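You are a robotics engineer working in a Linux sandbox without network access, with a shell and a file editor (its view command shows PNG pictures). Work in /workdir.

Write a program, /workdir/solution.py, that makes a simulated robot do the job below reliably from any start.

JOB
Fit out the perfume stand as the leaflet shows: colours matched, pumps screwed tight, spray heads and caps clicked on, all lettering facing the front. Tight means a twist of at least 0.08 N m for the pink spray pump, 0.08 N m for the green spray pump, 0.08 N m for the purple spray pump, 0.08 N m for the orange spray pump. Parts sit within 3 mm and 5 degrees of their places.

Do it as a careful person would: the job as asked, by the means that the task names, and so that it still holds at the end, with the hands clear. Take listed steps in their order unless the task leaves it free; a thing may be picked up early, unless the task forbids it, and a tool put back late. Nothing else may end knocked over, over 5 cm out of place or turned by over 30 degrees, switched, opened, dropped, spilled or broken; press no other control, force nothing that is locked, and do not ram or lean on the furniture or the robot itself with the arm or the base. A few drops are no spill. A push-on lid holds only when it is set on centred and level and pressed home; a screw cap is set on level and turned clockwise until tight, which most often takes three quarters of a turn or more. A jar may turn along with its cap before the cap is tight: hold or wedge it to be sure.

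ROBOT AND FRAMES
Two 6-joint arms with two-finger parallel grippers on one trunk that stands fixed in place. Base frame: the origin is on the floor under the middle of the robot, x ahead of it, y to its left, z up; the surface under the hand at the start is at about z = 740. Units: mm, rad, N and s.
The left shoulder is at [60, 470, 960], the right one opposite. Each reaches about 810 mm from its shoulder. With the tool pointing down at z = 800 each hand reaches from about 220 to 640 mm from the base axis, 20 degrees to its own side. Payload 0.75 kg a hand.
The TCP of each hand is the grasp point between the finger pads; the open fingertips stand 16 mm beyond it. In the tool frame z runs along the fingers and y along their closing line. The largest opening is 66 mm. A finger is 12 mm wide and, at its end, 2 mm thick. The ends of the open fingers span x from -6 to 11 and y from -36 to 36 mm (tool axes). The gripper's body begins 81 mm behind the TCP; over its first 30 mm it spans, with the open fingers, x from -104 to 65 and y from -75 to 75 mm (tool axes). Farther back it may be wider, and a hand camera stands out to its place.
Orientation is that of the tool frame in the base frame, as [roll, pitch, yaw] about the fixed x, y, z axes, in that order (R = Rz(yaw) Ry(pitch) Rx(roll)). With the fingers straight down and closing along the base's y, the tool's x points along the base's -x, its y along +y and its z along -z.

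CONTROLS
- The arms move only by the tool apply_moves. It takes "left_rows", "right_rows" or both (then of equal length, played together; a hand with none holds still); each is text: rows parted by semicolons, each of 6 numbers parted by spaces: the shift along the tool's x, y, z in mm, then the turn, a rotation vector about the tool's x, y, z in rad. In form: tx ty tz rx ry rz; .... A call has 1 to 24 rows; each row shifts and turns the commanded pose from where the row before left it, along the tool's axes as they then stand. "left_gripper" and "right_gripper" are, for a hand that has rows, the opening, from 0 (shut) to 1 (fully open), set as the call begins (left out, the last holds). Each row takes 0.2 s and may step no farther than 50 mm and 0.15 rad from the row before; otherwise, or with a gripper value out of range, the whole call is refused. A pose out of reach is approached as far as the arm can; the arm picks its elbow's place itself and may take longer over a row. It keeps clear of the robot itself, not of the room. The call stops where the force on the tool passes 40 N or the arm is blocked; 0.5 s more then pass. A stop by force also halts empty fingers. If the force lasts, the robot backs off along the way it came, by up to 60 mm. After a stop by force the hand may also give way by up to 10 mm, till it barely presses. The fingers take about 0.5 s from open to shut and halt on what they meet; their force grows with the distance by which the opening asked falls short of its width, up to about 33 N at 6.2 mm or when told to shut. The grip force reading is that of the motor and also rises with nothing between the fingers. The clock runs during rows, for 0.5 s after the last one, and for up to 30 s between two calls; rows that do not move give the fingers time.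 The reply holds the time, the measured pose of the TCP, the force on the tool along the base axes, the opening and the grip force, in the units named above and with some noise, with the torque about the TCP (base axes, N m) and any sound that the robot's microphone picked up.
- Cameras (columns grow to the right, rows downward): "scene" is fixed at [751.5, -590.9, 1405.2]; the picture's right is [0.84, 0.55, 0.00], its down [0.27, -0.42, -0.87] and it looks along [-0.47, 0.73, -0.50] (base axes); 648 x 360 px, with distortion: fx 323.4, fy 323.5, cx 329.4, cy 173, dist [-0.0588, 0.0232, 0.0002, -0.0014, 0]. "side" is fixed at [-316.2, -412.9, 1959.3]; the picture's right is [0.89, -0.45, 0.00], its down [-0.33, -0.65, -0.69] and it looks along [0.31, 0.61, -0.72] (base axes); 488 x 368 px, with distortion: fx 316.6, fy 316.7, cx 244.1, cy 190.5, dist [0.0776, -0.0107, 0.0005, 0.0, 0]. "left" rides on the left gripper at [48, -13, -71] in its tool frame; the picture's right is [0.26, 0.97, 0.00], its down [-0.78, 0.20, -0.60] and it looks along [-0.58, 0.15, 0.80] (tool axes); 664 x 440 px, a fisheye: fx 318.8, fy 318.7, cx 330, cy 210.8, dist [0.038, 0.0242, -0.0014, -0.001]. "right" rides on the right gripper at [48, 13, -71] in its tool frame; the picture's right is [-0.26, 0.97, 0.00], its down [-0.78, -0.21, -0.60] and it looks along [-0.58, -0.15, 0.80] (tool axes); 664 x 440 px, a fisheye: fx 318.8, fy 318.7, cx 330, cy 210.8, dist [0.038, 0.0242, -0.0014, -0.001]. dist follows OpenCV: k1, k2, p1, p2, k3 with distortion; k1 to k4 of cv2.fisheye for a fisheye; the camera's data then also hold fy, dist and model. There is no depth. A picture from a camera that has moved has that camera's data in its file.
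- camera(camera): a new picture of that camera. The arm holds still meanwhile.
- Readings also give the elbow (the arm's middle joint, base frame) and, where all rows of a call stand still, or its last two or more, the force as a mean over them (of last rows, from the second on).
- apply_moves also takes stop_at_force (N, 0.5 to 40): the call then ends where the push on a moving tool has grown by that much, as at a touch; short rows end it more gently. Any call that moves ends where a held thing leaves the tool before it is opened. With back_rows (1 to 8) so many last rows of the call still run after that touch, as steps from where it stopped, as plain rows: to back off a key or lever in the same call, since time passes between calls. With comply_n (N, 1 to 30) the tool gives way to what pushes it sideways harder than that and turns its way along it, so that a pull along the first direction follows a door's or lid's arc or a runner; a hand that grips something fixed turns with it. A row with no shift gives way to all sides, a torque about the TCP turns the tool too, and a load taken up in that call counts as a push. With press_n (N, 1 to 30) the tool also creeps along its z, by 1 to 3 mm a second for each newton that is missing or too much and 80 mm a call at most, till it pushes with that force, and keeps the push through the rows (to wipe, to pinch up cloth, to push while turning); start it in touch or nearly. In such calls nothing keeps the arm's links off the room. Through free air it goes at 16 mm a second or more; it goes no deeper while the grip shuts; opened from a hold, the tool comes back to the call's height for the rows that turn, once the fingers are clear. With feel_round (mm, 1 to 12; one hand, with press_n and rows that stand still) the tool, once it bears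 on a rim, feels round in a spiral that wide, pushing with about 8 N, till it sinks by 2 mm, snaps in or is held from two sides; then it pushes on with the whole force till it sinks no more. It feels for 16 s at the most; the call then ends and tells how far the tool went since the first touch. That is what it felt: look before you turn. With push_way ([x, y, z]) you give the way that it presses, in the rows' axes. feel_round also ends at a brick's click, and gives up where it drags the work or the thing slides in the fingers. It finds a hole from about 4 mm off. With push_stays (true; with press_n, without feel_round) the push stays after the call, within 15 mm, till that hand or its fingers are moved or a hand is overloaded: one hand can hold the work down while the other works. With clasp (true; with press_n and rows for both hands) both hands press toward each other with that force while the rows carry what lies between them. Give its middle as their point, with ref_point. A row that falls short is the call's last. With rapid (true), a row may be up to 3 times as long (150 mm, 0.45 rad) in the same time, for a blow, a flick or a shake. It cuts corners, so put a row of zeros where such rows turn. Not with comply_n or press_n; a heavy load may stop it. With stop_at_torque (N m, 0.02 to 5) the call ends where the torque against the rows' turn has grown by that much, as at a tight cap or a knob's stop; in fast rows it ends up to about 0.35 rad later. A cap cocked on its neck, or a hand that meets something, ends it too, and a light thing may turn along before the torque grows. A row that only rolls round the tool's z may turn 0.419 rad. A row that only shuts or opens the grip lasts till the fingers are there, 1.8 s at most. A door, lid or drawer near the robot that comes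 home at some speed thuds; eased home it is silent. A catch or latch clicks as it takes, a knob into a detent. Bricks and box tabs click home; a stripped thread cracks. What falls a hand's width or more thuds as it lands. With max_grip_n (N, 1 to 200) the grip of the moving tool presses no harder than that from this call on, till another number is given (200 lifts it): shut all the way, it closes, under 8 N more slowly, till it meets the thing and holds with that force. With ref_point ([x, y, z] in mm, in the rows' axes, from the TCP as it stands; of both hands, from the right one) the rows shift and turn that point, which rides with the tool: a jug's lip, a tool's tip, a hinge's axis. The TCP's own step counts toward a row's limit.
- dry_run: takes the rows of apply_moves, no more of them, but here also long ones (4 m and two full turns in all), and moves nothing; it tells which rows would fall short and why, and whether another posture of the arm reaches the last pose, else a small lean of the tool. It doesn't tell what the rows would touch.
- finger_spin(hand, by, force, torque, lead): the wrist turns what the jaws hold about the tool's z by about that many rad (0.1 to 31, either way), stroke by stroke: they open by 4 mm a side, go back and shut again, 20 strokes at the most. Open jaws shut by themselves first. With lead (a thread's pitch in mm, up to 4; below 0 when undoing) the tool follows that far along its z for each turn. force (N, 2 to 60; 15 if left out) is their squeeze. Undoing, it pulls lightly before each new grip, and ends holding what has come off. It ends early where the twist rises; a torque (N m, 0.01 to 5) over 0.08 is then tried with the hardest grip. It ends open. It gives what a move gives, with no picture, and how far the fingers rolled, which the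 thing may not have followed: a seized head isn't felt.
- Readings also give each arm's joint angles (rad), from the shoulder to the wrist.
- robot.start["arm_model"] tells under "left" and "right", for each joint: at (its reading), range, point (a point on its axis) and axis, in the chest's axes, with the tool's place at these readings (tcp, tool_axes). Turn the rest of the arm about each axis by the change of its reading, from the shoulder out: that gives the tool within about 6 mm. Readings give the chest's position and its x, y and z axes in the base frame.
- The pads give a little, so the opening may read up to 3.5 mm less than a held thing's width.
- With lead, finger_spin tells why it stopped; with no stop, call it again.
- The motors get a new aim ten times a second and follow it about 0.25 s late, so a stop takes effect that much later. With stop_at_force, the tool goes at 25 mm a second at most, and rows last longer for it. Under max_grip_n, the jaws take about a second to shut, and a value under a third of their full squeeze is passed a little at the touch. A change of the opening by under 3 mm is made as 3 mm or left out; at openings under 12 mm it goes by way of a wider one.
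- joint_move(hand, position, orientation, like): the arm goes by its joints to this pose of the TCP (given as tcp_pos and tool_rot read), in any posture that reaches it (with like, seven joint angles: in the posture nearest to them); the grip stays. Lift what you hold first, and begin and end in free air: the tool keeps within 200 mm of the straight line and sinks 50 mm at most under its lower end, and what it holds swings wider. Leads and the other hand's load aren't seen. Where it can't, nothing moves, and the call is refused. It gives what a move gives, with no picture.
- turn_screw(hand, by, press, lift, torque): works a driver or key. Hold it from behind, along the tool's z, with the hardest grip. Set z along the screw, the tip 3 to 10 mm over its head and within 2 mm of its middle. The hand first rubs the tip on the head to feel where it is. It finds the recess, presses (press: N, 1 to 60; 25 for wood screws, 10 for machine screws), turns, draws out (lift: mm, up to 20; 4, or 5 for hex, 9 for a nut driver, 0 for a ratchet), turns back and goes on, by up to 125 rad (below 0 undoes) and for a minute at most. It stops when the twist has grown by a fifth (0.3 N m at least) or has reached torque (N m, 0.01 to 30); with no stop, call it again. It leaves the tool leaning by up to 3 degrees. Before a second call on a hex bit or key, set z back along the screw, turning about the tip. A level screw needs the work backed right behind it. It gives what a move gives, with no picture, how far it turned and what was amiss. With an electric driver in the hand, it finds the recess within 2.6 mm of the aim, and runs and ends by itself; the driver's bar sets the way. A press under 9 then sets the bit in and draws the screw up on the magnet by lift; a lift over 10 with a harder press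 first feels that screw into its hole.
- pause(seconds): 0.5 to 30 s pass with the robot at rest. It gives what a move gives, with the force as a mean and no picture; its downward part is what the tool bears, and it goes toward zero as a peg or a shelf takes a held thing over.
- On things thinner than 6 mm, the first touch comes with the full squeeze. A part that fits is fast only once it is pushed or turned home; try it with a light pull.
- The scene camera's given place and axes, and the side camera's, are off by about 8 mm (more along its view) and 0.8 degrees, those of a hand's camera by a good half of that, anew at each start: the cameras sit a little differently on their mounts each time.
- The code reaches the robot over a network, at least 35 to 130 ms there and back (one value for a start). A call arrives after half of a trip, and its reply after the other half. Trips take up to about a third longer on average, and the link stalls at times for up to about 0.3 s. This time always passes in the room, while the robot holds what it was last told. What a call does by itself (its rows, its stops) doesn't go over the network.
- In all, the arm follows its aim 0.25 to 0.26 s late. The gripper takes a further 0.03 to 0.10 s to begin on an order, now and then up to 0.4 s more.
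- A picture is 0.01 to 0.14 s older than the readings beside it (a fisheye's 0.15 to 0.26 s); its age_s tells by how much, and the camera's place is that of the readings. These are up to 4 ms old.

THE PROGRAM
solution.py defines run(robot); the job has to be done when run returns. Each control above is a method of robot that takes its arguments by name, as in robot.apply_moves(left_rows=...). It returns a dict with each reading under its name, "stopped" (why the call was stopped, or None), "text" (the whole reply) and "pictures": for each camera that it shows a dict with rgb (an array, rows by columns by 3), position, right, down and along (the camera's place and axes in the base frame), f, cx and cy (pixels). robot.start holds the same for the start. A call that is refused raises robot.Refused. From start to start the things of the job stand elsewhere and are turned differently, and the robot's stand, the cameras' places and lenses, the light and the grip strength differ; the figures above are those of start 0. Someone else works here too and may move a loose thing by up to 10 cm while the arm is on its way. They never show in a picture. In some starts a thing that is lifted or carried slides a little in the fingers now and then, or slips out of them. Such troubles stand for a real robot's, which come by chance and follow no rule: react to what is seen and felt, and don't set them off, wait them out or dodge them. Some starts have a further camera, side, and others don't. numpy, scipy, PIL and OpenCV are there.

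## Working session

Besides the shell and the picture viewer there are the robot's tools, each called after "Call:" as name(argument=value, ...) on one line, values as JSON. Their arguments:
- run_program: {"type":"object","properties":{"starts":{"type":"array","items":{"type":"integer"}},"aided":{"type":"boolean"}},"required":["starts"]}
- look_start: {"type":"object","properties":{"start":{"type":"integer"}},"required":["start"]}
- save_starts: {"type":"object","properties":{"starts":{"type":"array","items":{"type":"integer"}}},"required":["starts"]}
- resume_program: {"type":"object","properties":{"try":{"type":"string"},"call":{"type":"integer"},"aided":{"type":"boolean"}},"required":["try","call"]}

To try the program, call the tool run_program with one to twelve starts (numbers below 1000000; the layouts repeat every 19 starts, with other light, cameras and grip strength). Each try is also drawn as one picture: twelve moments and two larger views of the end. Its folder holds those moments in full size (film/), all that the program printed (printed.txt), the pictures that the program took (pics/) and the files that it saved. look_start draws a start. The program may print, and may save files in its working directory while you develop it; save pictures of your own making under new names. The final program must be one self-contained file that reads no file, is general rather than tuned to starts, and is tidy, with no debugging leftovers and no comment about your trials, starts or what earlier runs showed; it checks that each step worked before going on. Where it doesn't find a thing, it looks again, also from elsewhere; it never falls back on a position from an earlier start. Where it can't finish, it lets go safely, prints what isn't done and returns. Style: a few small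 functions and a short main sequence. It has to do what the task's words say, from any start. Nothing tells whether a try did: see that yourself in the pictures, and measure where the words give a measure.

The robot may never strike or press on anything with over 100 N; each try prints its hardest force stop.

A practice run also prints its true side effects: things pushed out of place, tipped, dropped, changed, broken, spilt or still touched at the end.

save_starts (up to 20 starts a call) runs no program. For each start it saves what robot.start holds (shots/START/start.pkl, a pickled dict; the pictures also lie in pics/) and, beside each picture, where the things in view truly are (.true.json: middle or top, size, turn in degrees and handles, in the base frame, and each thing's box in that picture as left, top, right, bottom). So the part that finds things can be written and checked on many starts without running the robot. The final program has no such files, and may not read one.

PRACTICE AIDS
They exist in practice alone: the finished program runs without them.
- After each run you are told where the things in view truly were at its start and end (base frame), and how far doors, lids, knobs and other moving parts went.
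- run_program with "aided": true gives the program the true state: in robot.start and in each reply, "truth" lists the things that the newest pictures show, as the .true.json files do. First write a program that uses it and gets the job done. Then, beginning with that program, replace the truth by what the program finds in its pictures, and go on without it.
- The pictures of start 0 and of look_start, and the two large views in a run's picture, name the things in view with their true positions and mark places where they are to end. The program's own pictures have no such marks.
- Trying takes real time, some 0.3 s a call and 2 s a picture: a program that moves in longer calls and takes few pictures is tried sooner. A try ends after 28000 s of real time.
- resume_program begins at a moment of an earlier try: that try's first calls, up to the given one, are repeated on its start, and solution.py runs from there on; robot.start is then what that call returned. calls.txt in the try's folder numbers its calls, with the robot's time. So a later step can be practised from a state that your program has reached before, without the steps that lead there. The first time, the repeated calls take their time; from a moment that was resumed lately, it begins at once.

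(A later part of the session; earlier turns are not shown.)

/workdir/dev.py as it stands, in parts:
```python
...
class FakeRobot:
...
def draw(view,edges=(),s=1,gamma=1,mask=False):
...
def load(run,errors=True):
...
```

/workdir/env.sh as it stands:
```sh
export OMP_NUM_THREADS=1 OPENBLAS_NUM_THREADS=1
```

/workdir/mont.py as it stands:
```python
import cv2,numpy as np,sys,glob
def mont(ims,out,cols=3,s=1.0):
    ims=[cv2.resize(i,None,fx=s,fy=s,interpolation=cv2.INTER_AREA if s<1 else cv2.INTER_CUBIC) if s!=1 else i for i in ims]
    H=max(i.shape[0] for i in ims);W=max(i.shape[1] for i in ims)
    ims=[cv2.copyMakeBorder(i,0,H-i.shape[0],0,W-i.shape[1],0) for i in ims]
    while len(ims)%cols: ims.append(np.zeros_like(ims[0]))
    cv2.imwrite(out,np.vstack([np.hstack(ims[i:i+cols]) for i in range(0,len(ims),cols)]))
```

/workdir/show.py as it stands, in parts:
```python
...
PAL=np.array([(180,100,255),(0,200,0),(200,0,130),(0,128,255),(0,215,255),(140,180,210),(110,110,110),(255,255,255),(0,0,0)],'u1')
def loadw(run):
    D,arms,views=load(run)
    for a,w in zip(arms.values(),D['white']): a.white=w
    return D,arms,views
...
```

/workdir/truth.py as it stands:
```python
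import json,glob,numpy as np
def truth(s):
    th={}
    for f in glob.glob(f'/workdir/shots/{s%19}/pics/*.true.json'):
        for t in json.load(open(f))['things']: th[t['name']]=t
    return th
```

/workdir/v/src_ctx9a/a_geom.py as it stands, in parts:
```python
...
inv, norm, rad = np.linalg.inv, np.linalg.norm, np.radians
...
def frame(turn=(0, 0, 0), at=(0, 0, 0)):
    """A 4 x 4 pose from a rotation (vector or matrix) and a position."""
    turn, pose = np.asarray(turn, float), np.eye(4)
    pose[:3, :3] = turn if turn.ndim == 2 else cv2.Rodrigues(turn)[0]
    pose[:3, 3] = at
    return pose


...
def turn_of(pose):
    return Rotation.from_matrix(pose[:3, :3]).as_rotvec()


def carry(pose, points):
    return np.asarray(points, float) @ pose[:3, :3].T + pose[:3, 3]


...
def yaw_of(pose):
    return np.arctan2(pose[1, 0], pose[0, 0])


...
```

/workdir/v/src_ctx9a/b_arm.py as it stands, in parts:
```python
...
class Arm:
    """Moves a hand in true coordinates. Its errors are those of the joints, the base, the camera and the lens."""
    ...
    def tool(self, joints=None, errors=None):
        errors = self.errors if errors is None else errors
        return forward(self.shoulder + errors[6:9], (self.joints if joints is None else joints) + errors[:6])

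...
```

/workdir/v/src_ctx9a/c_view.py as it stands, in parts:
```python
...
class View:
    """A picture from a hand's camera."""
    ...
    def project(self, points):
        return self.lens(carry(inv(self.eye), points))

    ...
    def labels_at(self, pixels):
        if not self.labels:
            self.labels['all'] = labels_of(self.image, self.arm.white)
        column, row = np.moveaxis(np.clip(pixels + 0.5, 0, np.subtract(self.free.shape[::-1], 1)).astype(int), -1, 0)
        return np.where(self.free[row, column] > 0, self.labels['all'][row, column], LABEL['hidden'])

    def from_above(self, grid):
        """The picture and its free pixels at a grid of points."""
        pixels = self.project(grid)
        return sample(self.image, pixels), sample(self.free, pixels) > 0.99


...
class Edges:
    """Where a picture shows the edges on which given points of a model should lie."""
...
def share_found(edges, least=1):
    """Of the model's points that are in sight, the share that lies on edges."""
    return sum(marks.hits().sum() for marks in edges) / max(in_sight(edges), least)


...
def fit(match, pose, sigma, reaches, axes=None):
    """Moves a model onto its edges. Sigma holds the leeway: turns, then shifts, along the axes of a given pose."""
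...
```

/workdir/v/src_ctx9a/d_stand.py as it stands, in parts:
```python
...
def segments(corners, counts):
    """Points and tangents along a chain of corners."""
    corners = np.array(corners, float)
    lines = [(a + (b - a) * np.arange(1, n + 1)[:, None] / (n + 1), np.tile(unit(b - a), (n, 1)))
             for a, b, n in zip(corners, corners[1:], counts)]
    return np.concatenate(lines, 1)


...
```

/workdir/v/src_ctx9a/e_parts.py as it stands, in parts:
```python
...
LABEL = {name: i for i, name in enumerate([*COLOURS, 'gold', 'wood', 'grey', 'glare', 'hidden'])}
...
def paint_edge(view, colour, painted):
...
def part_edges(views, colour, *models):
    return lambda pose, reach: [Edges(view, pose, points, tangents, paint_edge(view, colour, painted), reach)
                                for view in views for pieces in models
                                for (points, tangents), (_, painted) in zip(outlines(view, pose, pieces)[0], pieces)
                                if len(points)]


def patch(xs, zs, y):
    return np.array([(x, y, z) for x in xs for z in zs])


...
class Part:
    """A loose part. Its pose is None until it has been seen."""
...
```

View /workdir/v/show.png

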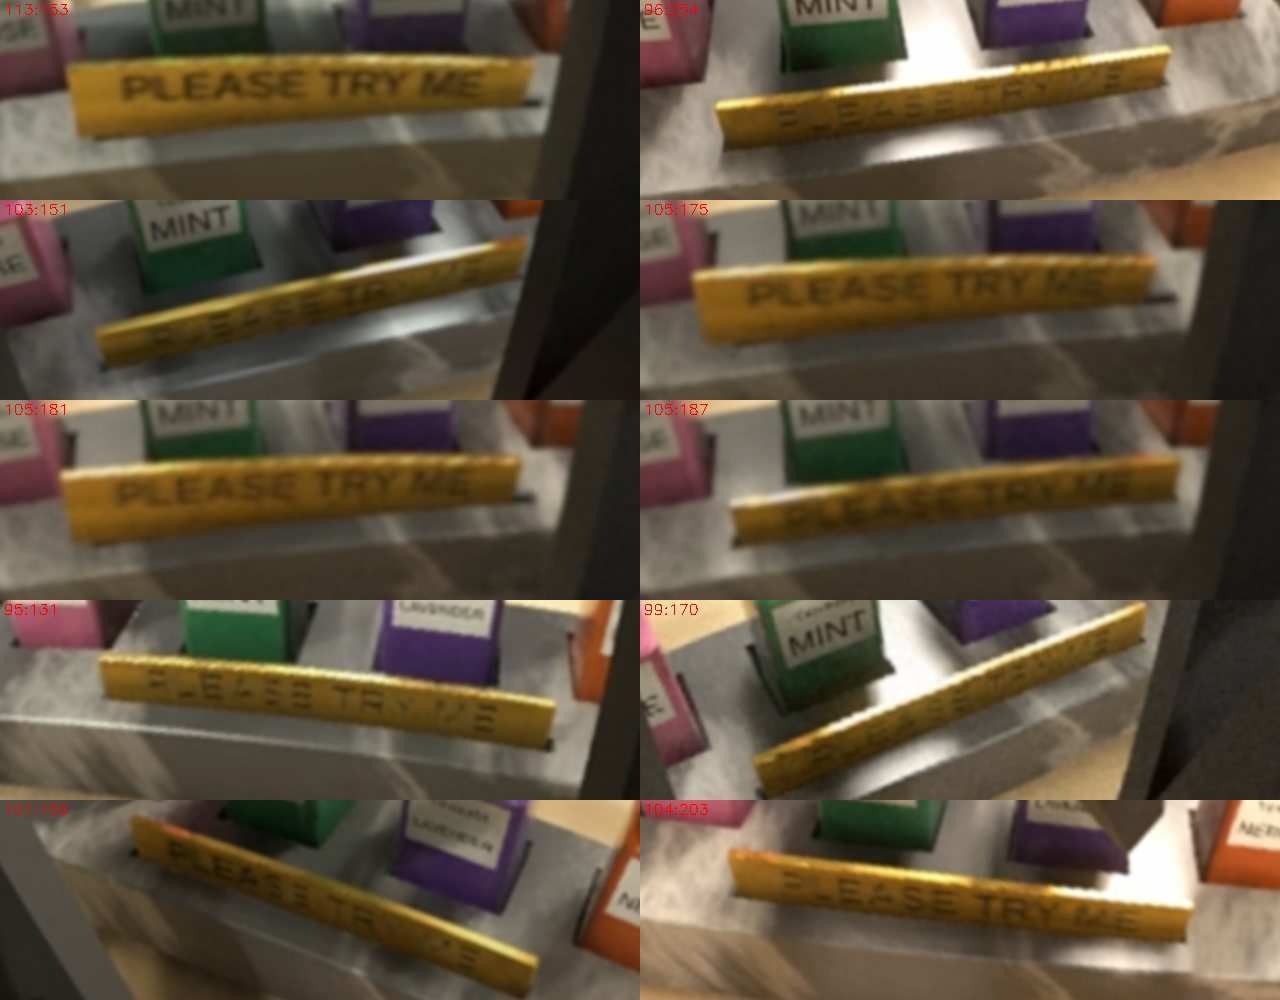

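```bash
cd /workdir && . ./env.sh && cat > t56.py <<'E'
from dev import *
for s in (113,96,103,105,95,98,99,101,104):
    D=pickle.load(open('runs/022_start%d/dev.pkl'%s,'rb'))
    arms={h:Arm(FakeRobot(D['start']),h) for h in ('left','right')}
    for a,e in zip(arms.values(),D['errors']): a.errors=e
    first=[x[2] for x in D['log'] if x[0]!='DBG' and x[3][0]=='TRANSFER' and x[3][1]=='gold plate'][0]
    print('==',s)
    for i in range(first,len(D['views'])):
        d=D['views'][i];t=[v for k,v in d['truth'].items() if 'plate' in k]
        st=[v for k,v in d['truth'].items() if 'stand' in k]
        P=arms[d['side']].tool(d['joints'])@d['hold'] if d['held'] else d['poses']['gold plate'][0]
        if not t: continue
        t=t[0];c=carry(P,(0,0,11));R=frame(yaw_of(P)*Z)[:3,:3]
        print(i,d['held'],'true-believed (along,across,up)',(np.array(t['centre'])-c)@R,'size',t.get('size'),'stand err',(np.array(st[0]['centre'])-d['stand'][:3,3])@R if st else None)
E
timeout 300 python t56.py
```

```text
== 113
148 None true-believed (along,across,up) [ -2.11 -12.31   1.95] size [120.0, 3.0, 22.0] stand err [ -2.64 -11.27 -14.51]
149 None true-believed (along,across,up) [ -2.11 -12.31   1.95] size [120.0, 3.0, 22.0] stand err [ -2.64 -11.27 -14.51]
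150 gold plate true-believed (along,across,up) [ 9.32 -0.84  3.53] size [120.0, 3.0, 22.0] stand err [ 11.55   0.65 -14.51]
151 gold plate true-believed (along,across,up) [8.55 0.51 3.26] size [120.0, 3.0, 22.0] stand err [ 11.55   0.67 -14.51]
152 gold plate true-believed (along,across,up) [9.58 0.17 2.77] size [120.0, 3.0, 22.0] stand err [ 11.65   0.31 -13.85]
153 None true-believed (along,across,up) [5.88 0.2  6.15] size [120.0, 3.0, 22.0] stand err [ 11.65   0.32 -13.85]
== 96
249 None true-believed (along,across,up) [ 1.41 -2.65  0.47] size [120.0, 3.0, 22.0] stand err [  0.46  -3.13 -14.32]
250 None true-believed (along,across,up) [ 1.41 -2.65  0.47] size [120.0, 3.0, 22.0] stand err [  0.46  -3.13 -14.32]
251 gold plate true-believed (along,across,up) [ 1.54 -2.14  0.47] size [120.0, 3.0, 22.0] stand err [  1.18  -2.93 -14.32]
252 gold plate true-believed (along,across,up) [ 0.21 -1.44  0.04] size [120.0, 3.0, 22.0] stand err [  1.19  -2.93 -14.32]
253 gold plate true-believed (along,across,up) [ 0.58 -1.77  0.26] size [120.0, 3.0, 22.0] stand err [  1.17  -2.53 -14.1 ]
254 None true-believed (along,across,up) [ 1.2  -1.99  0.9 ] size [120.0, 3.0, 22.0] stand err [  1.18  -2.53 -14.1 ]
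== 103
146 None true-believed (along,across,up) [ 5.57  6.12 -1.18] size [120.0, 3.0, 22.0] stand err [  6.52   1.36 -14.24]
147 None true-believed (along,across,up) [ 5.57  6.12 -1.18] size [120.0, 3.0, 22.0] stand err [  6.52   1.36 -14.24]
148 gold plate true-believed (along,across,up) [ 5.46 -1.13 -0.9 ] size [120.0, 3.0, 22.0] stand err [  6.65  -0.44 -14.24]
149 gold plate true-believed (along,across,up) [ 4.26 -1.24 -1.79] size [120.0, 3.0, 22.0] stand err [  6.65  -0.36 -14.24]
150 gold plate true-believed (along,across,up) [ 4.82 -0.82 -1.72] size [120.0, 3.0, 22.0] stand err [  6.27  -0.76 -14.28]
151 None true-believed (along,across,up) [ 5.74 -0.88  0.72] size [120.0, 3.0, 22.0] stand err [  6.26  -0.77 -14.28]
== 105
170 None true-believed (along,across,up) [-14.93  -3.61  -2.32] size [120.0, 3.0, 22.0] stand err [ -2.64  -1.14 -14.32]
171 None true-believed (along,across,up) [-14.93  -3.61  -2.32] size [120.0, 3.0, 22.0] stand err [ -2.64  -1.14 -14.32]
172 gold plate true-believed (along,across,up) [-9.3  -2.85 -0.83] size [120.0, 3.0, 22.0] stand err [ -0.94  -2.72 -14.32]
173 gold plate true-believed (along,across,up) [-9.33 -3.2  -1.52] size [120.0, 3.0, 22.0] stand err [ -0.93  -2.72 -14.32]
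174 gold plate true-believed (along,across,up) [-9.01 -2.56 -1.69] size [120.0, 3.0, 22.0] stand err [  0.57  -3.25 -13.81]
175 None true-believed (along,across,up) [-6.18 -2.53  6.19] size [120.0, 3.0, 22.0] stand err [  0.55  -3.25 -13.81]
176 None true-believed (along,across,up) [-7.01 -2.53  1.72] size [120.0, 3.0, 22.0] stand err [  0.55  -3.25 -13.81]
177 None true-believed (along,across,up) [-7.01 -2.53  1.72] size [120.0, 3.0, 22.0] stand err [  0.55  -3.25 -13.81]
178 gold plate true-believed (along,across,up) [-8.1  -2.63  0.18] size [120.0, 3.0, 22.0] stand err [  0.54  -3.26 -13.81]
179 gold plate true-believed (along,across,up) [-7.47 -2.87  0.06] size [120.0, 3.0, 22.0] stand err [  0.59  -3.25 -13.81]
180 gold plate true-believed (along,across,up) [-7.32 -2.5   0.22] size [120.0, 3.0, 22.0] stand err [  0.33  -3.36 -13.69]
181 None true-believed (along,across,up) [-5.03 -2.5   6.31] size [120.0, 3.0, 22.0] stand err [  0.34  -3.36 -13.69]
182 None true-believed (along,across,up) [-5.85 -2.5   1.84] size [120.0, 3.0, 22.0] stand err [  0.34  -3.36 -13.69]
183 None true-believed (along,across,up) [-5.85 -2.5   1.84] size [120.0, 3.0, 22.0] stand err [  0.34  -3.36 -13.69]
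184 gold plate true-believed (along,across,up) [ 0.53 -2.11 -2.57] size [120.0, 3.0, 22.0] stand err [  0.32  -3.36 -13.69]
185 gold plate true-believed (along,across,up) [ 1.07 -2.68 -1.49] size [120.0, 3.0, 22.0] stand err [  0.36  -3.35 -13.69]
186 gold plate true-believed (along,across,up) [ 1.02 -2.71 -1.51] size [120.0, 3.0, 22.0] stand err [  0.46  -2.95 -14.  ]
187 None true-believed (along,across,up) [ 1.51 -2.25  1.  ] size [120.0, 3.0, 22.0] stand err [  0.47  -2.95 -14.  ]
== 95
126 None true-believed (along,across,up) [ 0.87  2.32 -0.76] size [120.0, 3.0, 22.0] stand err [  1.1    0.81 -14.4 ]
127 None true-believed (along,across,up) [ 0.87  2.32 -0.76] size [120.0, 3.0, 22.0] stand err [  1.1    0.81 -14.4 ]
128 gold plate true-believed (along,across,up) [-1.16  0.36  0.56] size [120.0, 3.0, 22.0] stand err [ -1.31  -0.37 -14.4 ]
129 gold plate true-believed (along,across,up) [-1.11  0.19 -0.22] size [120.0, 3.0, 22.0] stand err [ -1.31  -0.37 -14.4 ]
130 gold plate true-believed (along,across,up) [-1.06  0.3   0.49] size [120.0, 3.0, 22.0] stand err [ -1.23  -0.45 -13.92]
131 None true-believed (along,across,up) [-1.9   0.1   1.08] size [120.0, 3.0, 22.0] stand err [ -1.23  -0.45 -13.92]
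== 98
132 None true-believed (along,across,up) [2.33 0.52 0.25] size [120.0, 3.0, 22.0] stand err [  0.81  -0.02 -14.62]
133 None true-believed (along,across,up) [2.33 0.52 0.25] size [120.0, 3.0, 22.0] stand err [  0.81  -0.02 -14.62]
134 gold plate true-believed (along,across,up) [1.32 0.54 2.84] size [120.0, 3.0, 22.0] stand err [  0.73   0.35 -14.62]
135 gold plate true-believed (along,across,up) [1.17 0.12 3.7 ] size [120.0, 3.0, 22.0] stand err [  0.72   0.36 -14.62]
136 gold plate true-believed (along,across,up) [0.63 0.37 3.73] size [120.0, 3.0, 22.0] stand err [  2.56   0.01 -15.3 ]
137 None true-believed (along,across,up) [ 1.85  0.39 -0.3 ] size [120.0, 3.0, 22.0] stand err [  2.56   0.02 -15.3 ]
== 99
165 None true-believed (along,across,up) [-0.52 -4.42 -0.53] size [120.0, 3.0, 22.0] stand err [ -1.59  -3.08 -14.58]
166 None true-believed (along,across,up) [-0.52 -4.42 -0.53] size [120.0, 3.0, 22.0] stand err [ -1.59  -3.08 -14.58]
167 gold plate true-believed (along,across,up) [ 0.94 -2.84 -2.99] size [120.0, 3.0, 22.0] stand err [ -2.07  -2.78 -14.58]
168 gold plate true-believed (along,across,up) [ 0.48 -2.54 -3.39] size [120.0, 3.0, 22.0] stand err [ -2.08  -2.78 -14.58]
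169 gold plate true-believed (along,across,up) [ 0.5  -2.68 -3.4 ] size [120.0, 3.0, 22.0] stand err [ -1.35  -3.14 -14.59]
170 None true-believed (along,across,up) [ 2.45 -2.16  0.41] size [120.0, 3.0, 22.0] stand err [  1.63  -2.15 -14.59]
== 101
154 None true-believed (along,across,up) [0.01 3.57 0.13] size [120.0, 3.0, 22.0] stand err [  4.12   5.91 -13.47]
155 None true-believed (along,across,up) [0.01 3.57 0.13] size [120.0, 3.0, 22.0] stand err [  4.12   5.91 -13.47]
156 gold plate true-believed (along,across,up) [-3.31  5.4  -1.09] size [120.0, 3.0, 22.0] stand err [  3.55   6.27 -13.47]
157 gold plate true-believed (along,across,up) [-3.59  4.84 -1.21] size [120.0, 3.0, 22.0] stand err [  3.58   6.25 -13.47]
158 gold plate true-believed (along,across,up) [-2.78  5.06 -1.03] size [120.0, 3.0, 22.0] stand err [ -2.4    5.38 -15.67]
159 None true-believed (along,across,up) [-2.28  5.31 -0.67] size [120.0, 3.0, 22.0] stand err [ -2.4    5.38 -15.67]
== 104
198 None true-believed (along,across,up) [2.12 5.89 0.29] size [120.0, 3.0, 22.0] stand err [  4.12   3.37 -14.22]
199 None true-believed (along,across,up) [2.12 5.89 0.29] size [120.0, 3.0, 22.0] stand err [  4.12   3.37 -14.22]
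200 gold plate true-believed (along,across,up) [ 4.44  2.53 -1.  ] size [120.0, 3.0, 22.0] stand err [  4.23   3.22 -14.22]
201 gold plate true-believed (along,across,up) [ 3.49  2.63 -0.89] size [120.0, 3.0, 22.0] stand err [  4.25   3.2  -14.22]
202 gold plate true-believed (along,across,up) [ 4.05  3.67 -0.26] size [120.0, 3.0, 22.0] stand err [  4.15   3.1  -14.69]
203 None true-believed (along,across,up) [5.17 2.94 0.31] size [120.0, 3.0, 22.0] stand err [  4.16   3.08 -14.69]
```

```bash
cd /workdir && . ./env.sh && grep -n 'gold plate' runs/022_start105/trace.txt | head -5 | cut -c1-200; cat > t57.py <<'E'
from dev import *
from show import loadw
ims=[]
for s,ids in ((105,(170,171,176,177)),(113,(148,149)),(101,(154,155))):
    D,arms,views=loadw('022_start%d'%s)
    for i in ids:
        v=views[i];P=D['views'][i]['poses']['gold plate'][0];p=Part('plate','gold')
        im=draw(v,part_edges([v],'gold',p.top)(P,2),1)
        cv2.putText(im,'%d:%d'%(s,i),(3,14),0,.5,(0,0,255),1);ims.append(im)
cv2.imwrite('v/show.png',np.vstack([np.hstack(ims[k:k+2]) for k in range(0,8,2)]))
E
timeout 300 python t57.py
```

```text
17:c59 t104 v28 identify gold plate ([211.97 270.93 751.32] [ 0. -0.  1.]) [ 0.5  -0.56]
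552:c863 t1352 v170 TRANSFER gold plate left lean [4.96 6.  ] True [301.67  77.28 753.03]
553:c868 t1362 v172 locate gold plate [ 0.23  3.57 -0.16] [-0.01  0.06 -0.08] 2.01
570:c896 t1404 v176 TRANSFER gold plate left lean [0.7 6. ] True [303.16  77.83 752.52]
571:c900 t1410 v178 locate gold plate [-0.13 -0.08  2.33] [ 0.01  0.02 -0.04] 1.34
```

View /workdir/v/show.png

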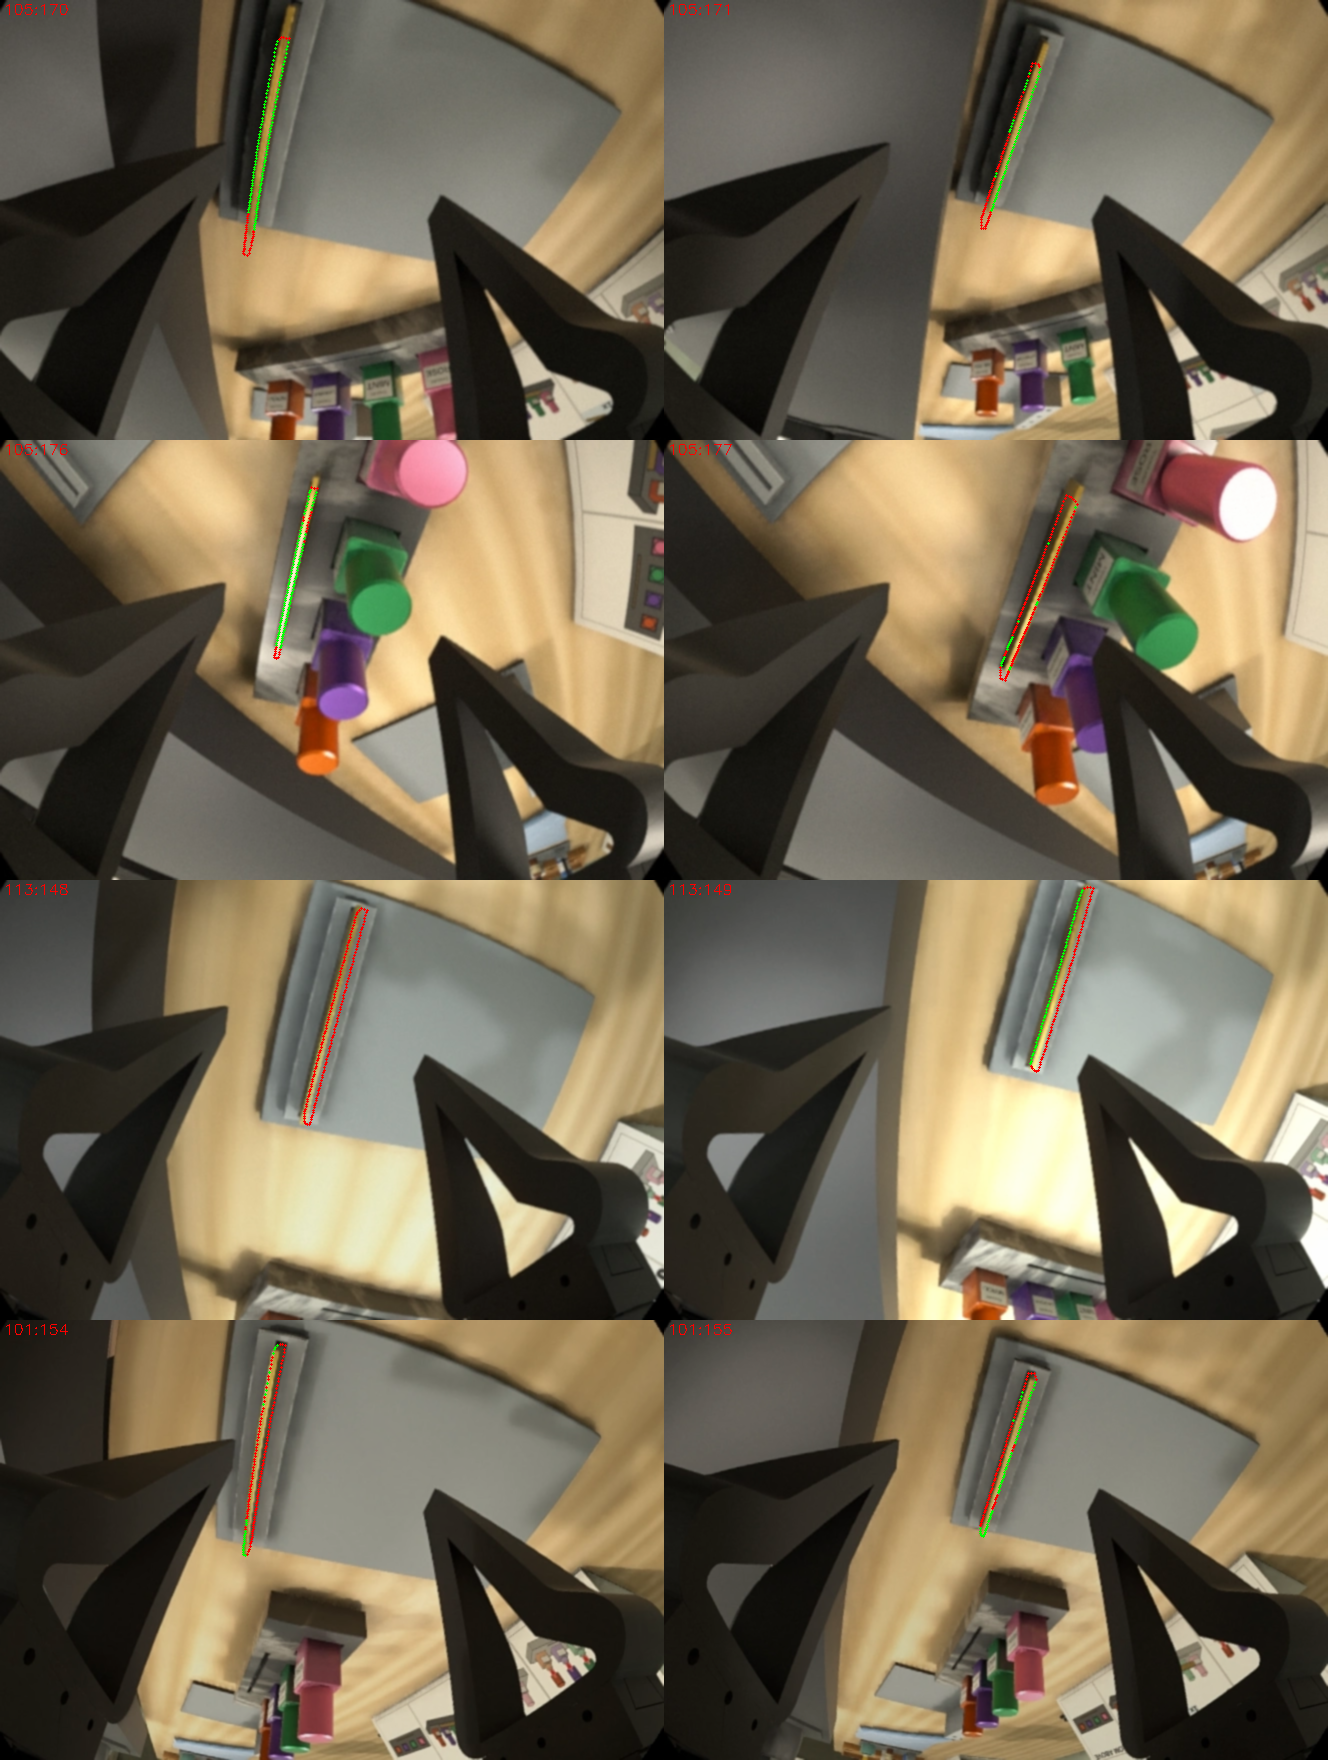

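```bash
cd /workdir && . ./env.sh && cat > t58.py <<'E'
from dev import *
from show import loadw
for run in sorted(glob.glob('runs/022_start*'))+sorted(glob.glob('runs/021_start*')):
    run=run.split('/')[1]
    if not os.path.exists('runs/%s/dev.pkl'%run): continue
    D=pickle.load(open('runs/%s/dev.pkl'%run,'rb'))
    ids=[x[2]-1 for x in D['log'] if x[0]!='DBG' and x[3][0]=='plate']
    if not ids: continue
    keep=D['views'];arms={h:Arm(FakeRobot(D['start']),h) for h in ('left','right')}
    for a,e,w in zip(arms.values(),D['errors'],D['white']): a.errors,a.white=e,w
    for i in ids:
        d=keep[i];a=arms[d['side']];a.joints,a.opening=d['joints'],d['opening']
        v=View(a,{**d['picture'],'rgb':cv2.imdecode(d['picture']['rgb'],1)});P=d['poses']['gold plate'][0]
        t=[x for k,x in d['truth'].items() if 'plate' in k][0]
        hs=[0.5*(v.labels_at(v.project(carry(P,patch(side*np.arange(44,52),np.arange(0,42,0.5),-1.5))))==LABEL['gold']).sum()/8 for side in (-1,1)]
        eye=carry(inv(P),v.eye[:3,3])
        line=segments([(-54,1.5,22),(54,1.5,22)],[54])
        out=[]
        for sgn in (1,):
          fits=[fit(lambda pose,reach:[Edges(v,pose,line[0],sgn*line[1],paint_edge(v,'gold',True),reach)],P@frame(tilt*Y,60*abs(tilt)*Z),[0.002,0.01,0.002,0.01,0.01,3],(8,4,2),P) for tilt in (0,0.075,-0.075)]
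          out.append([(round(share_found(e,20),2),round(turn_of(inv(P)@p)[1],3)) for p,e,_ in fits])
        print(run,i,'z',t['centre'][2],'eye',eye.round(),'h',np.array(hs),out)
E
timeout 550 python t58.py 2>&1 | sed 's/np.float64//g'
```

```text
022_start101 159 z 772.0 eye [  55. -109.  144.] h [14.69 14.44] [[((0.35), (0.002)), ((0.24), (0.069)), ((0.13), (-0.069))]]
022_start103 151 z 772.0 eye [ -35. -116.  143.] h [18.81 15.19] [[((0.33), (0.009)), ((0.22), (0.068)), ((0.07), (-0.076))]]
022_start104 203 z 772.0 eye [  18. -122.  145.] h [16.38 13.62] [[((0.28), (0.013)), ((0.22), (0.068)), ((0.2), (-0.074))]]
022_start105 175 z 777.0 eye [ -29. -169.  143.] h [21.75 13.5 ] [[((0.07), (-0.001)), ((0.31), (0.072)), ((0.11), (-0.075))]]
022_start105 181 z 777.0 eye [ -29. -169.  144.] h [21.81 14.5 ] [[((0.04), (-0.002)), ((0.22), (0.072)), ((0.15), (-0.075))]]
022_start105 187 z 772.0 eye [ -31. -168.  143.] h [12.31 13.06] [[((0.39), (-0.001)), ((0.24), (0.073)), ((0.19), (-0.071))]]
022_start106 175 z 772.0 eye [ 20. -67. 144.] h [16.62 15.56] [[((0.46), (-0.001)), ((0.43), (0.071)), ((0.15), (-0.065))]]
022_start113 153 z 777.0 eye [ -25. -170.  143.] h [24.81 16.5 ] [[((0.13), (-0.0)), ((0.2), (0.076)), ((0.07), (-0.074))]]
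022_start95 131 z 772.0 eye [  30. -169.  142.] h [14.06 14.62] [[((0.54), (-0.0)), ((0.22), (0.073)), ((0.2), (-0.073))]]
022_start96 254 z 772.0 eye [ -25. -118.  144.] h [16.88 13.69] [[((0.33), (0.001)), ((0.31), (0.074)), ((0.33), (-0.069))]]
022_start98 137 z 772.0 eye [  47. -112.  144.] h [11.25 12.75] [[((0.44), (-0.001)), ((0.13), (0.072)), ((0.22), (-0.071))]]
022_start99 170 z 772.0 eye [ -61. -107.  142.] h [19.56 13.38] [[((0.43), (0.0)), ((0.19), (0.071)), ((0.37), (-0.074))]]
021_start77 34 z 772.0 eye [-51. -43. 193.] h [22.   22.69] [[((0.78), (-0.006)), ((0.35), (0.069)), ((0.91), (-0.072))]]
021_start77 41 z 772.0 eye [ 62.  39. 199.] h [22.44 18.56] [[((0.98), (-0.002)), ((0.74), (0.065)), ((0.94), (-0.063))]]
021_start77 48 z 772.0 eye [-78. -42. 189.] h [23.06 19.94] [[((0.7), (-0.004)), ((0.3), (0.069)), ((0.91), (-0.072))]]
021_start78 34 z 772.0 eye [ 57. -40. 192.] h [ 0.   10.25] [[((1.0), (-0.0)), ((0.97), (0.073)), ((0.9), (-0.072))]]
021_start78 41 z 772.0 eye [ 55. -16. 208.] h [ 0.   38.12] [[((0.35), (-0.0)), ((0.3), (0.075)), ((0.2), (-0.075))]]
021_start78 48 z 772.0 eye [ 52. -16. 190.] h [ 0.  31.5] [[((0.0), (0.0)), ((0.0), (0.075)), ((0.6), (-0.076))]]
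021_start79 34 z 772.0 eye [-26. -40. 181.] h [ 0.   14.75] [[((0.96), (-0.002)), ((0.71), (0.073)), ((1.0), (-0.073))]]
021_start79 41 z 772.0 eye [ 55.  13. 198.] h [21.75 26.31] [[((0.0), (-0.0)), ((0.0), (0.075)), ((0.0), (-0.076))]]
021_start79 48 z 772.0 eye [ 59.  14. 215.] h [20.19 26.5 ] [[((0.13), (0.0)), ((0.0), (0.075)), ((0.0), (-0.075))]]
021_start80 34 z 772.0 eye [-82. -42. 183.] h [12.06 17.44] [[((0.72), (-0.003)), ((0.41), (0.069)), ((0.61), (-0.07))]]
021_start80 41 z 772.0 eye [ 28.  15. 206.] h [21.56  0.  ] [[((0.0), (-0.0)), ((0.0), (0.075)), ((0.0), (-0.075))]]
021_start80 49 z 772.0 eye [  5.  19. 211.] h [25.5  0. ] [[((0.0), (-0.0)), ((0.0), (0.076)), ((0.0), (-0.075))]]
021_start82 41 z 772.0 eye [  1.  41. 199.] h [20.94  0.  ] [[((0.37), (0.0)), ((0.44), (0.076)), ((0.39), (-0.074))]]
021_start82 55 z 772.0 eye [ -4. -30. 178.] h [ 0.   15.88] [[((0.0), (0.005)), ((0.1), (0.079)), ((0.8), (-0.074))]]
021_start86 34 z 772.0 eye [-19.  39. 191.] h [15.5  0. ] [[((0.27), (-0.002)), ((0.78), (0.073)), ((1.0), (-0.069))]]
021_start86 41 z 772.0 eye [-50. -40. 188.] h [22.31  8.12] [[((0.93), (-0.002)), ((0.76), (0.071)), ((0.39), (-0.069))]]
021_start86 49 z 772.0 eye [ 13.  37. 187.] h [15.44  0.  ] [[((0.89), (0.001)), ((0.79), (0.074)), ((0.69), (-0.074))]]
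021_start87 34 z 772.0 eye [ 56.  44. 224.] h [ 8.56 21.06] [[((0.78), (-0.002)), ((0.76), (0.068)), ((0.76), (-0.071))]]
021_start87 48 z 772.0 eye [ 16. -41. 198.] h [ 0.   22.38] [[((0.63), (-0.002)), ((0.55), (0.073)), ((0.93), (-0.074))]]
021_start87 55 z 772.0 eye [ 51.  47. 206.] h [10.69 22.44] [[((0.78), (0.004)), ((0.76), (0.068)), ((0.65), (-0.07))]]
021_start88 34 z 772.0 eye [-30.  39. 222.] h [24.44  0.  ] [[((0.68), (0.0)), ((0.7), (0.073)), ((0.66), (-0.074))]]
021_start88 42 z 772.0 eye [-14. -18. 185.] h [ 0.   19.81] [[((0.8), (0.0)), ((0.75), (0.075)), ((0.25), (-0.074))]]
021_start88 50 z 772.0 eye [  4. -27. 181.] h [ 0. 21.] [[((1.0), (-0.001)), ((0.88), (0.074)), ((1.0), (-0.073))]]
021_start90 39 z 776.0 eye [-26.  41. 213.] h [24.  0.] [[((0.81), (0.003)), ((0.84), (0.075)), ((0.69), (-0.072))]]
021_start90 46 z 772.0 eye [ 28. -15. 202.] h [ 0.   31.25] [[((0.16), (-0.0)), ((0.28), (0.075)), ((0.42), (-0.075))]]
021_start90 53 z 772.0 eye [ 12. -16. 188.] h [ 0.   33.31] [[((0.0), (0.001)), ((0.0), (0.075)), ((0.75), (-0.075))]]
021_start91 32 z 772.0 eye [-47. -44. 190.] h [27.75 21.25] [[((0.83), (-0.0)), ((0.48), (0.068)), ((0.69), (-0.069))]]
021_start91 39 z 772.0 eye [ 43.  37. 196.] h [21.81 18.19] [[((0.98), (-0.005)), ((0.57), (0.066)), ((0.91), (-0.063))]]
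021_start91 46 z 772.0 eye [ 42.  37. 197.] h [21.69 22.31] [[((0.98), (-0.009)), ((0.54), (0.067)), ((0.98), (-0.065))]]
021_start94 34 z 772.0 eye [ 33. -39. 196.] h [ 0.   19.25] [[((0.91), (0.002)), ((0.79), (0.073)), ((0.68), (-0.073))]]
021_start94 41 z 772.0 eye [-18.  17. 191.] h [26.06  0.  ] [[((0.0), (0.0)), ((0.0), (0.076)), ((0.0), (-0.075))]]
021_start94 48 z 772.0 eye [  2. -24. 182.] h [ 0.   14.19] [[((0.36), (0.005)), ((0.0), (0.079)), ((0.27), (-0.075))]]
```

```bash
cd /workdir && . ./env.sh && cat > t58.py <<'E'
from dev import *
for run in sorted(glob.glob('runs/022_start*')):
    run=run.split('/')[1]
    if not os.path.exists('runs/%s/dev.pkl'%run): continue
    D=pickle.load(open('runs/%s/dev.pkl'%run,'rb'))
    ids=[x[2]-1 for x in D['log'] if x[0]!='DBG' and x[3][0]=='plate']
    if not ids: continue
    keep=D['views'];arms={h:Arm(FakeRobot(D['start']),h) for h in ('left','right')}
    for a,e,w in zip(arms.values(),D['errors'],D['white']): a.errors,a.white=e,w
    for i in ids:
        d=keep[i];a=arms[d['side']];a.joints,a.opening=d['joints'],d['opening']
        v=View(a,{**d['picture'],'rgb':cv2.imdecode(d['picture']['rgb'],1)});P=d['poses']['gold plate'][0]
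        t=[x for k,x in d['truth'].items() if 'plate' in k][0]
        tilts=np.arange(-0.1,0.101,0.02)
        grid=patch(np.arange(-50,51),np.arange(15,38,0.5),0).reshape(101,-1,3)
        prof=np.array([(v.labels_at(v.project(carry(P@frame(tilt*Y),grid)))==LABEL['gold']).mean(0) for tilt in tilts])
        sharp=((prof[:,:-3]-prof[:,3:]).clip(0)**2).sum(1)
        print(run,i,'z',t['centre'][2],sharp,round(tilts[sharp.argmax()],2),prof.max().round(2))
E
timeout 550 python t58.py 2>&1 | sed 's/np.float64//g'
```

```text
022_start101 159 z 772.0 [0.51 0.61 0.69 0.66 0.76 0.78 0.75 0.79 0.78 0.75 0.58] 0.04 1.0
022_start103 151 z 772.0 [0.56 0.66 0.7  0.82 0.9  0.8  0.89 0.78 0.95 1.   0.78] 0.08 1.0
022_start104 203 z 772.0 [0.52 0.55 0.54 0.53 0.65 0.74 0.85 0.76 0.7  0.72 0.66] 0.02 1.0
022_start105 175 z 777.0 [0.32 0.36 0.41 0.47 0.53 0.63 0.8  1.13 1.27 1.32 1.08] 0.08 1.0
022_start105 181 z 777.0 [0.33 0.36 0.42 0.46 0.5  0.61 0.82 1.12 1.32 1.49 1.24] 0.08 1.0
022_start105 187 z 772.0 [0.52 0.66 0.87 0.97 0.95 1.07 1.03 0.9  0.7  0.58 0.51] 0.0 1.0
022_start106 175 z 772.0 [0.46 0.54 0.71 0.9  1.18 1.27 0.84 0.6  0.54 0.46 0.42] 0.0 1.0
022_start113 153 z 777.0 [0.26 0.28 0.3  0.35 0.41 0.45 0.52 0.69 1.12 1.27 1.01] 0.08 1.0
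022_start95 131 z 772.0 [0.61 0.73 0.75 0.93 1.15 1.26 1.06 0.79 0.73 0.68 0.59] 0.0 1.0
022_start96 254 z 772.0 [0.45 0.52 0.6  0.68 0.84 1.07 1.03 0.81 0.79 0.69 0.52] 0.0 1.0
022_start98 137 z 772.0 [0.38 0.42 0.46 0.46 0.51 0.63 0.77 0.68 0.6  0.64 0.52] 0.02 0.93
022_start99 170 z 772.0 [0.45 0.54 0.71 1.   1.61 1.58 1.11 0.75 0.61 0.5  0.44] -0.02 1.0
```

```bash
cd /workdir && . ./env.sh && cat > t58.py <<'E'
from dev import *
from show import PAL
ims=[]
for run in sorted(glob.glob('runs/022_start*')):
    run=run.split('/')[1]
    if not os.path.exists('runs/%s/dev.pkl'%run): continue
    D=pickle.load(open('runs/%s/dev.pkl'%run,'rb'))
    ids=[x[2]-1 for x in D['log'] if x[0]!='DBG' and x[3][0]=='plate']
    if not ids: continue
    keep=D['views'];arms={h:Arm(FakeRobot(D['start']),h) for h in ('left','right')}
    for a,e,w in zip(arms.values(),D['errors'],D['white']): a.errors,a.white=e,w
    for i in ids:
        d=keep[i];a=arms[d['side']];a.joints,a.opening=d['joints'],d['opening']
        v=View(a,{**d['picture'],'rgb':cv2.imdecode(d['picture']['rgb'],1)});P=d['poses']['gold plate'][0]
        t=[x for k,x in d['truth'].items() if 'plate' in k][0]
        g=carry(P,patch(np.arange(-75,75,.5),np.arange(42,-2,-0.5),0).reshape(300,-1,3).swapaxes(0,1))
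        ims.append(cv2.resize(np.hstack([v.from_above(g)[0][...,::-1].astype('u1'),PAL[v.labels_at(v.project(g))]]),None,fx=1.25,fy=1.25))
        tilts=np.arange(-0.1,0.101,0.02)
        grid=patch(np.arange(-50,51),np.arange(13,38,0.5),0).reshape(101,-1,3)
        prof=np.array([np.log(v.from_above(carry(P@frame(tilt*Y),grid))[0]+10).mean(0) for tilt in tilts])
        sharp=(np.diff(prof,axis=1)**2).sum((1,2))*10
        print(run,i,'z',t['centre'][2],sharp,round(tilts[sharp.argmax()],2))
cv2.imwrite('v/show.png',np.vstack([np.hstack(ims[k:k+2]) for k in range(0,12,2)]))
E
timeout 550 python t58.py 2>&1 | sed 's/np.float64//g'
```

```text
022_start101 159 z 772.0 [1.49 1.63 1.99 2.77 4.3  5.88 5.43 3.27 1.69 1.38 1.44] 0.0
022_start103 151 z 772.0 [2.43 2.87 4.04 6.29 9.13 9.96 7.34 4.33 2.52 1.94 1.7 ] 0.0
022_start104 203 z 772.0 [2.39 2.58 3.43 5.56 8.29 9.35 6.89 4.01 2.3  1.82 1.59] 0.0
022_start105 175 z 777.0 [0.54 0.67 0.78 0.9  1.13 1.41 2.02 3.31 5.04 5.83 4.69] 0.08
022_start105 181 z 777.0 [0.55 0.67 0.76 0.88 1.09 1.39 2.04 3.36 5.15 6.   4.83] 0.08
022_start105 187 z 772.0 [1.45 1.75 2.4  3.6  4.93 5.32 4.32 2.84 1.86 1.47 1.23] 0.0
022_start106 175 z 772.0 [1.81 2.62 4.15 6.36 9.07 9.98 7.51 5.03 3.34 2.21 1.61] 0.0
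022_start113 153 z 777.0 [0.51 0.59 0.7  0.84 1.15 1.68 2.49 3.99 6.42 8.83 7.87] 0.08
022_start95 131 z 772.0 [ 1.22  1.77  2.68  5.21  9.56 10.77  6.74  3.3   1.89  1.31  1.07] 0.0
022_start96 254 z 772.0 [1.95 2.19 2.59 3.69 6.14 9.39 9.43 6.14 3.45 2.48 2.04] 0.02
022_start98 137 z 772.0 [2.24 2.79 3.85 5.57 7.8  9.22 8.07 5.51 3.33 2.13 1.59] 0.0
022_start99 170 z 772.0 [ 2.69  3.17  4.25  6.48  9.62 10.85  7.96  4.59  2.86  2.23  1.89] 0.0
```

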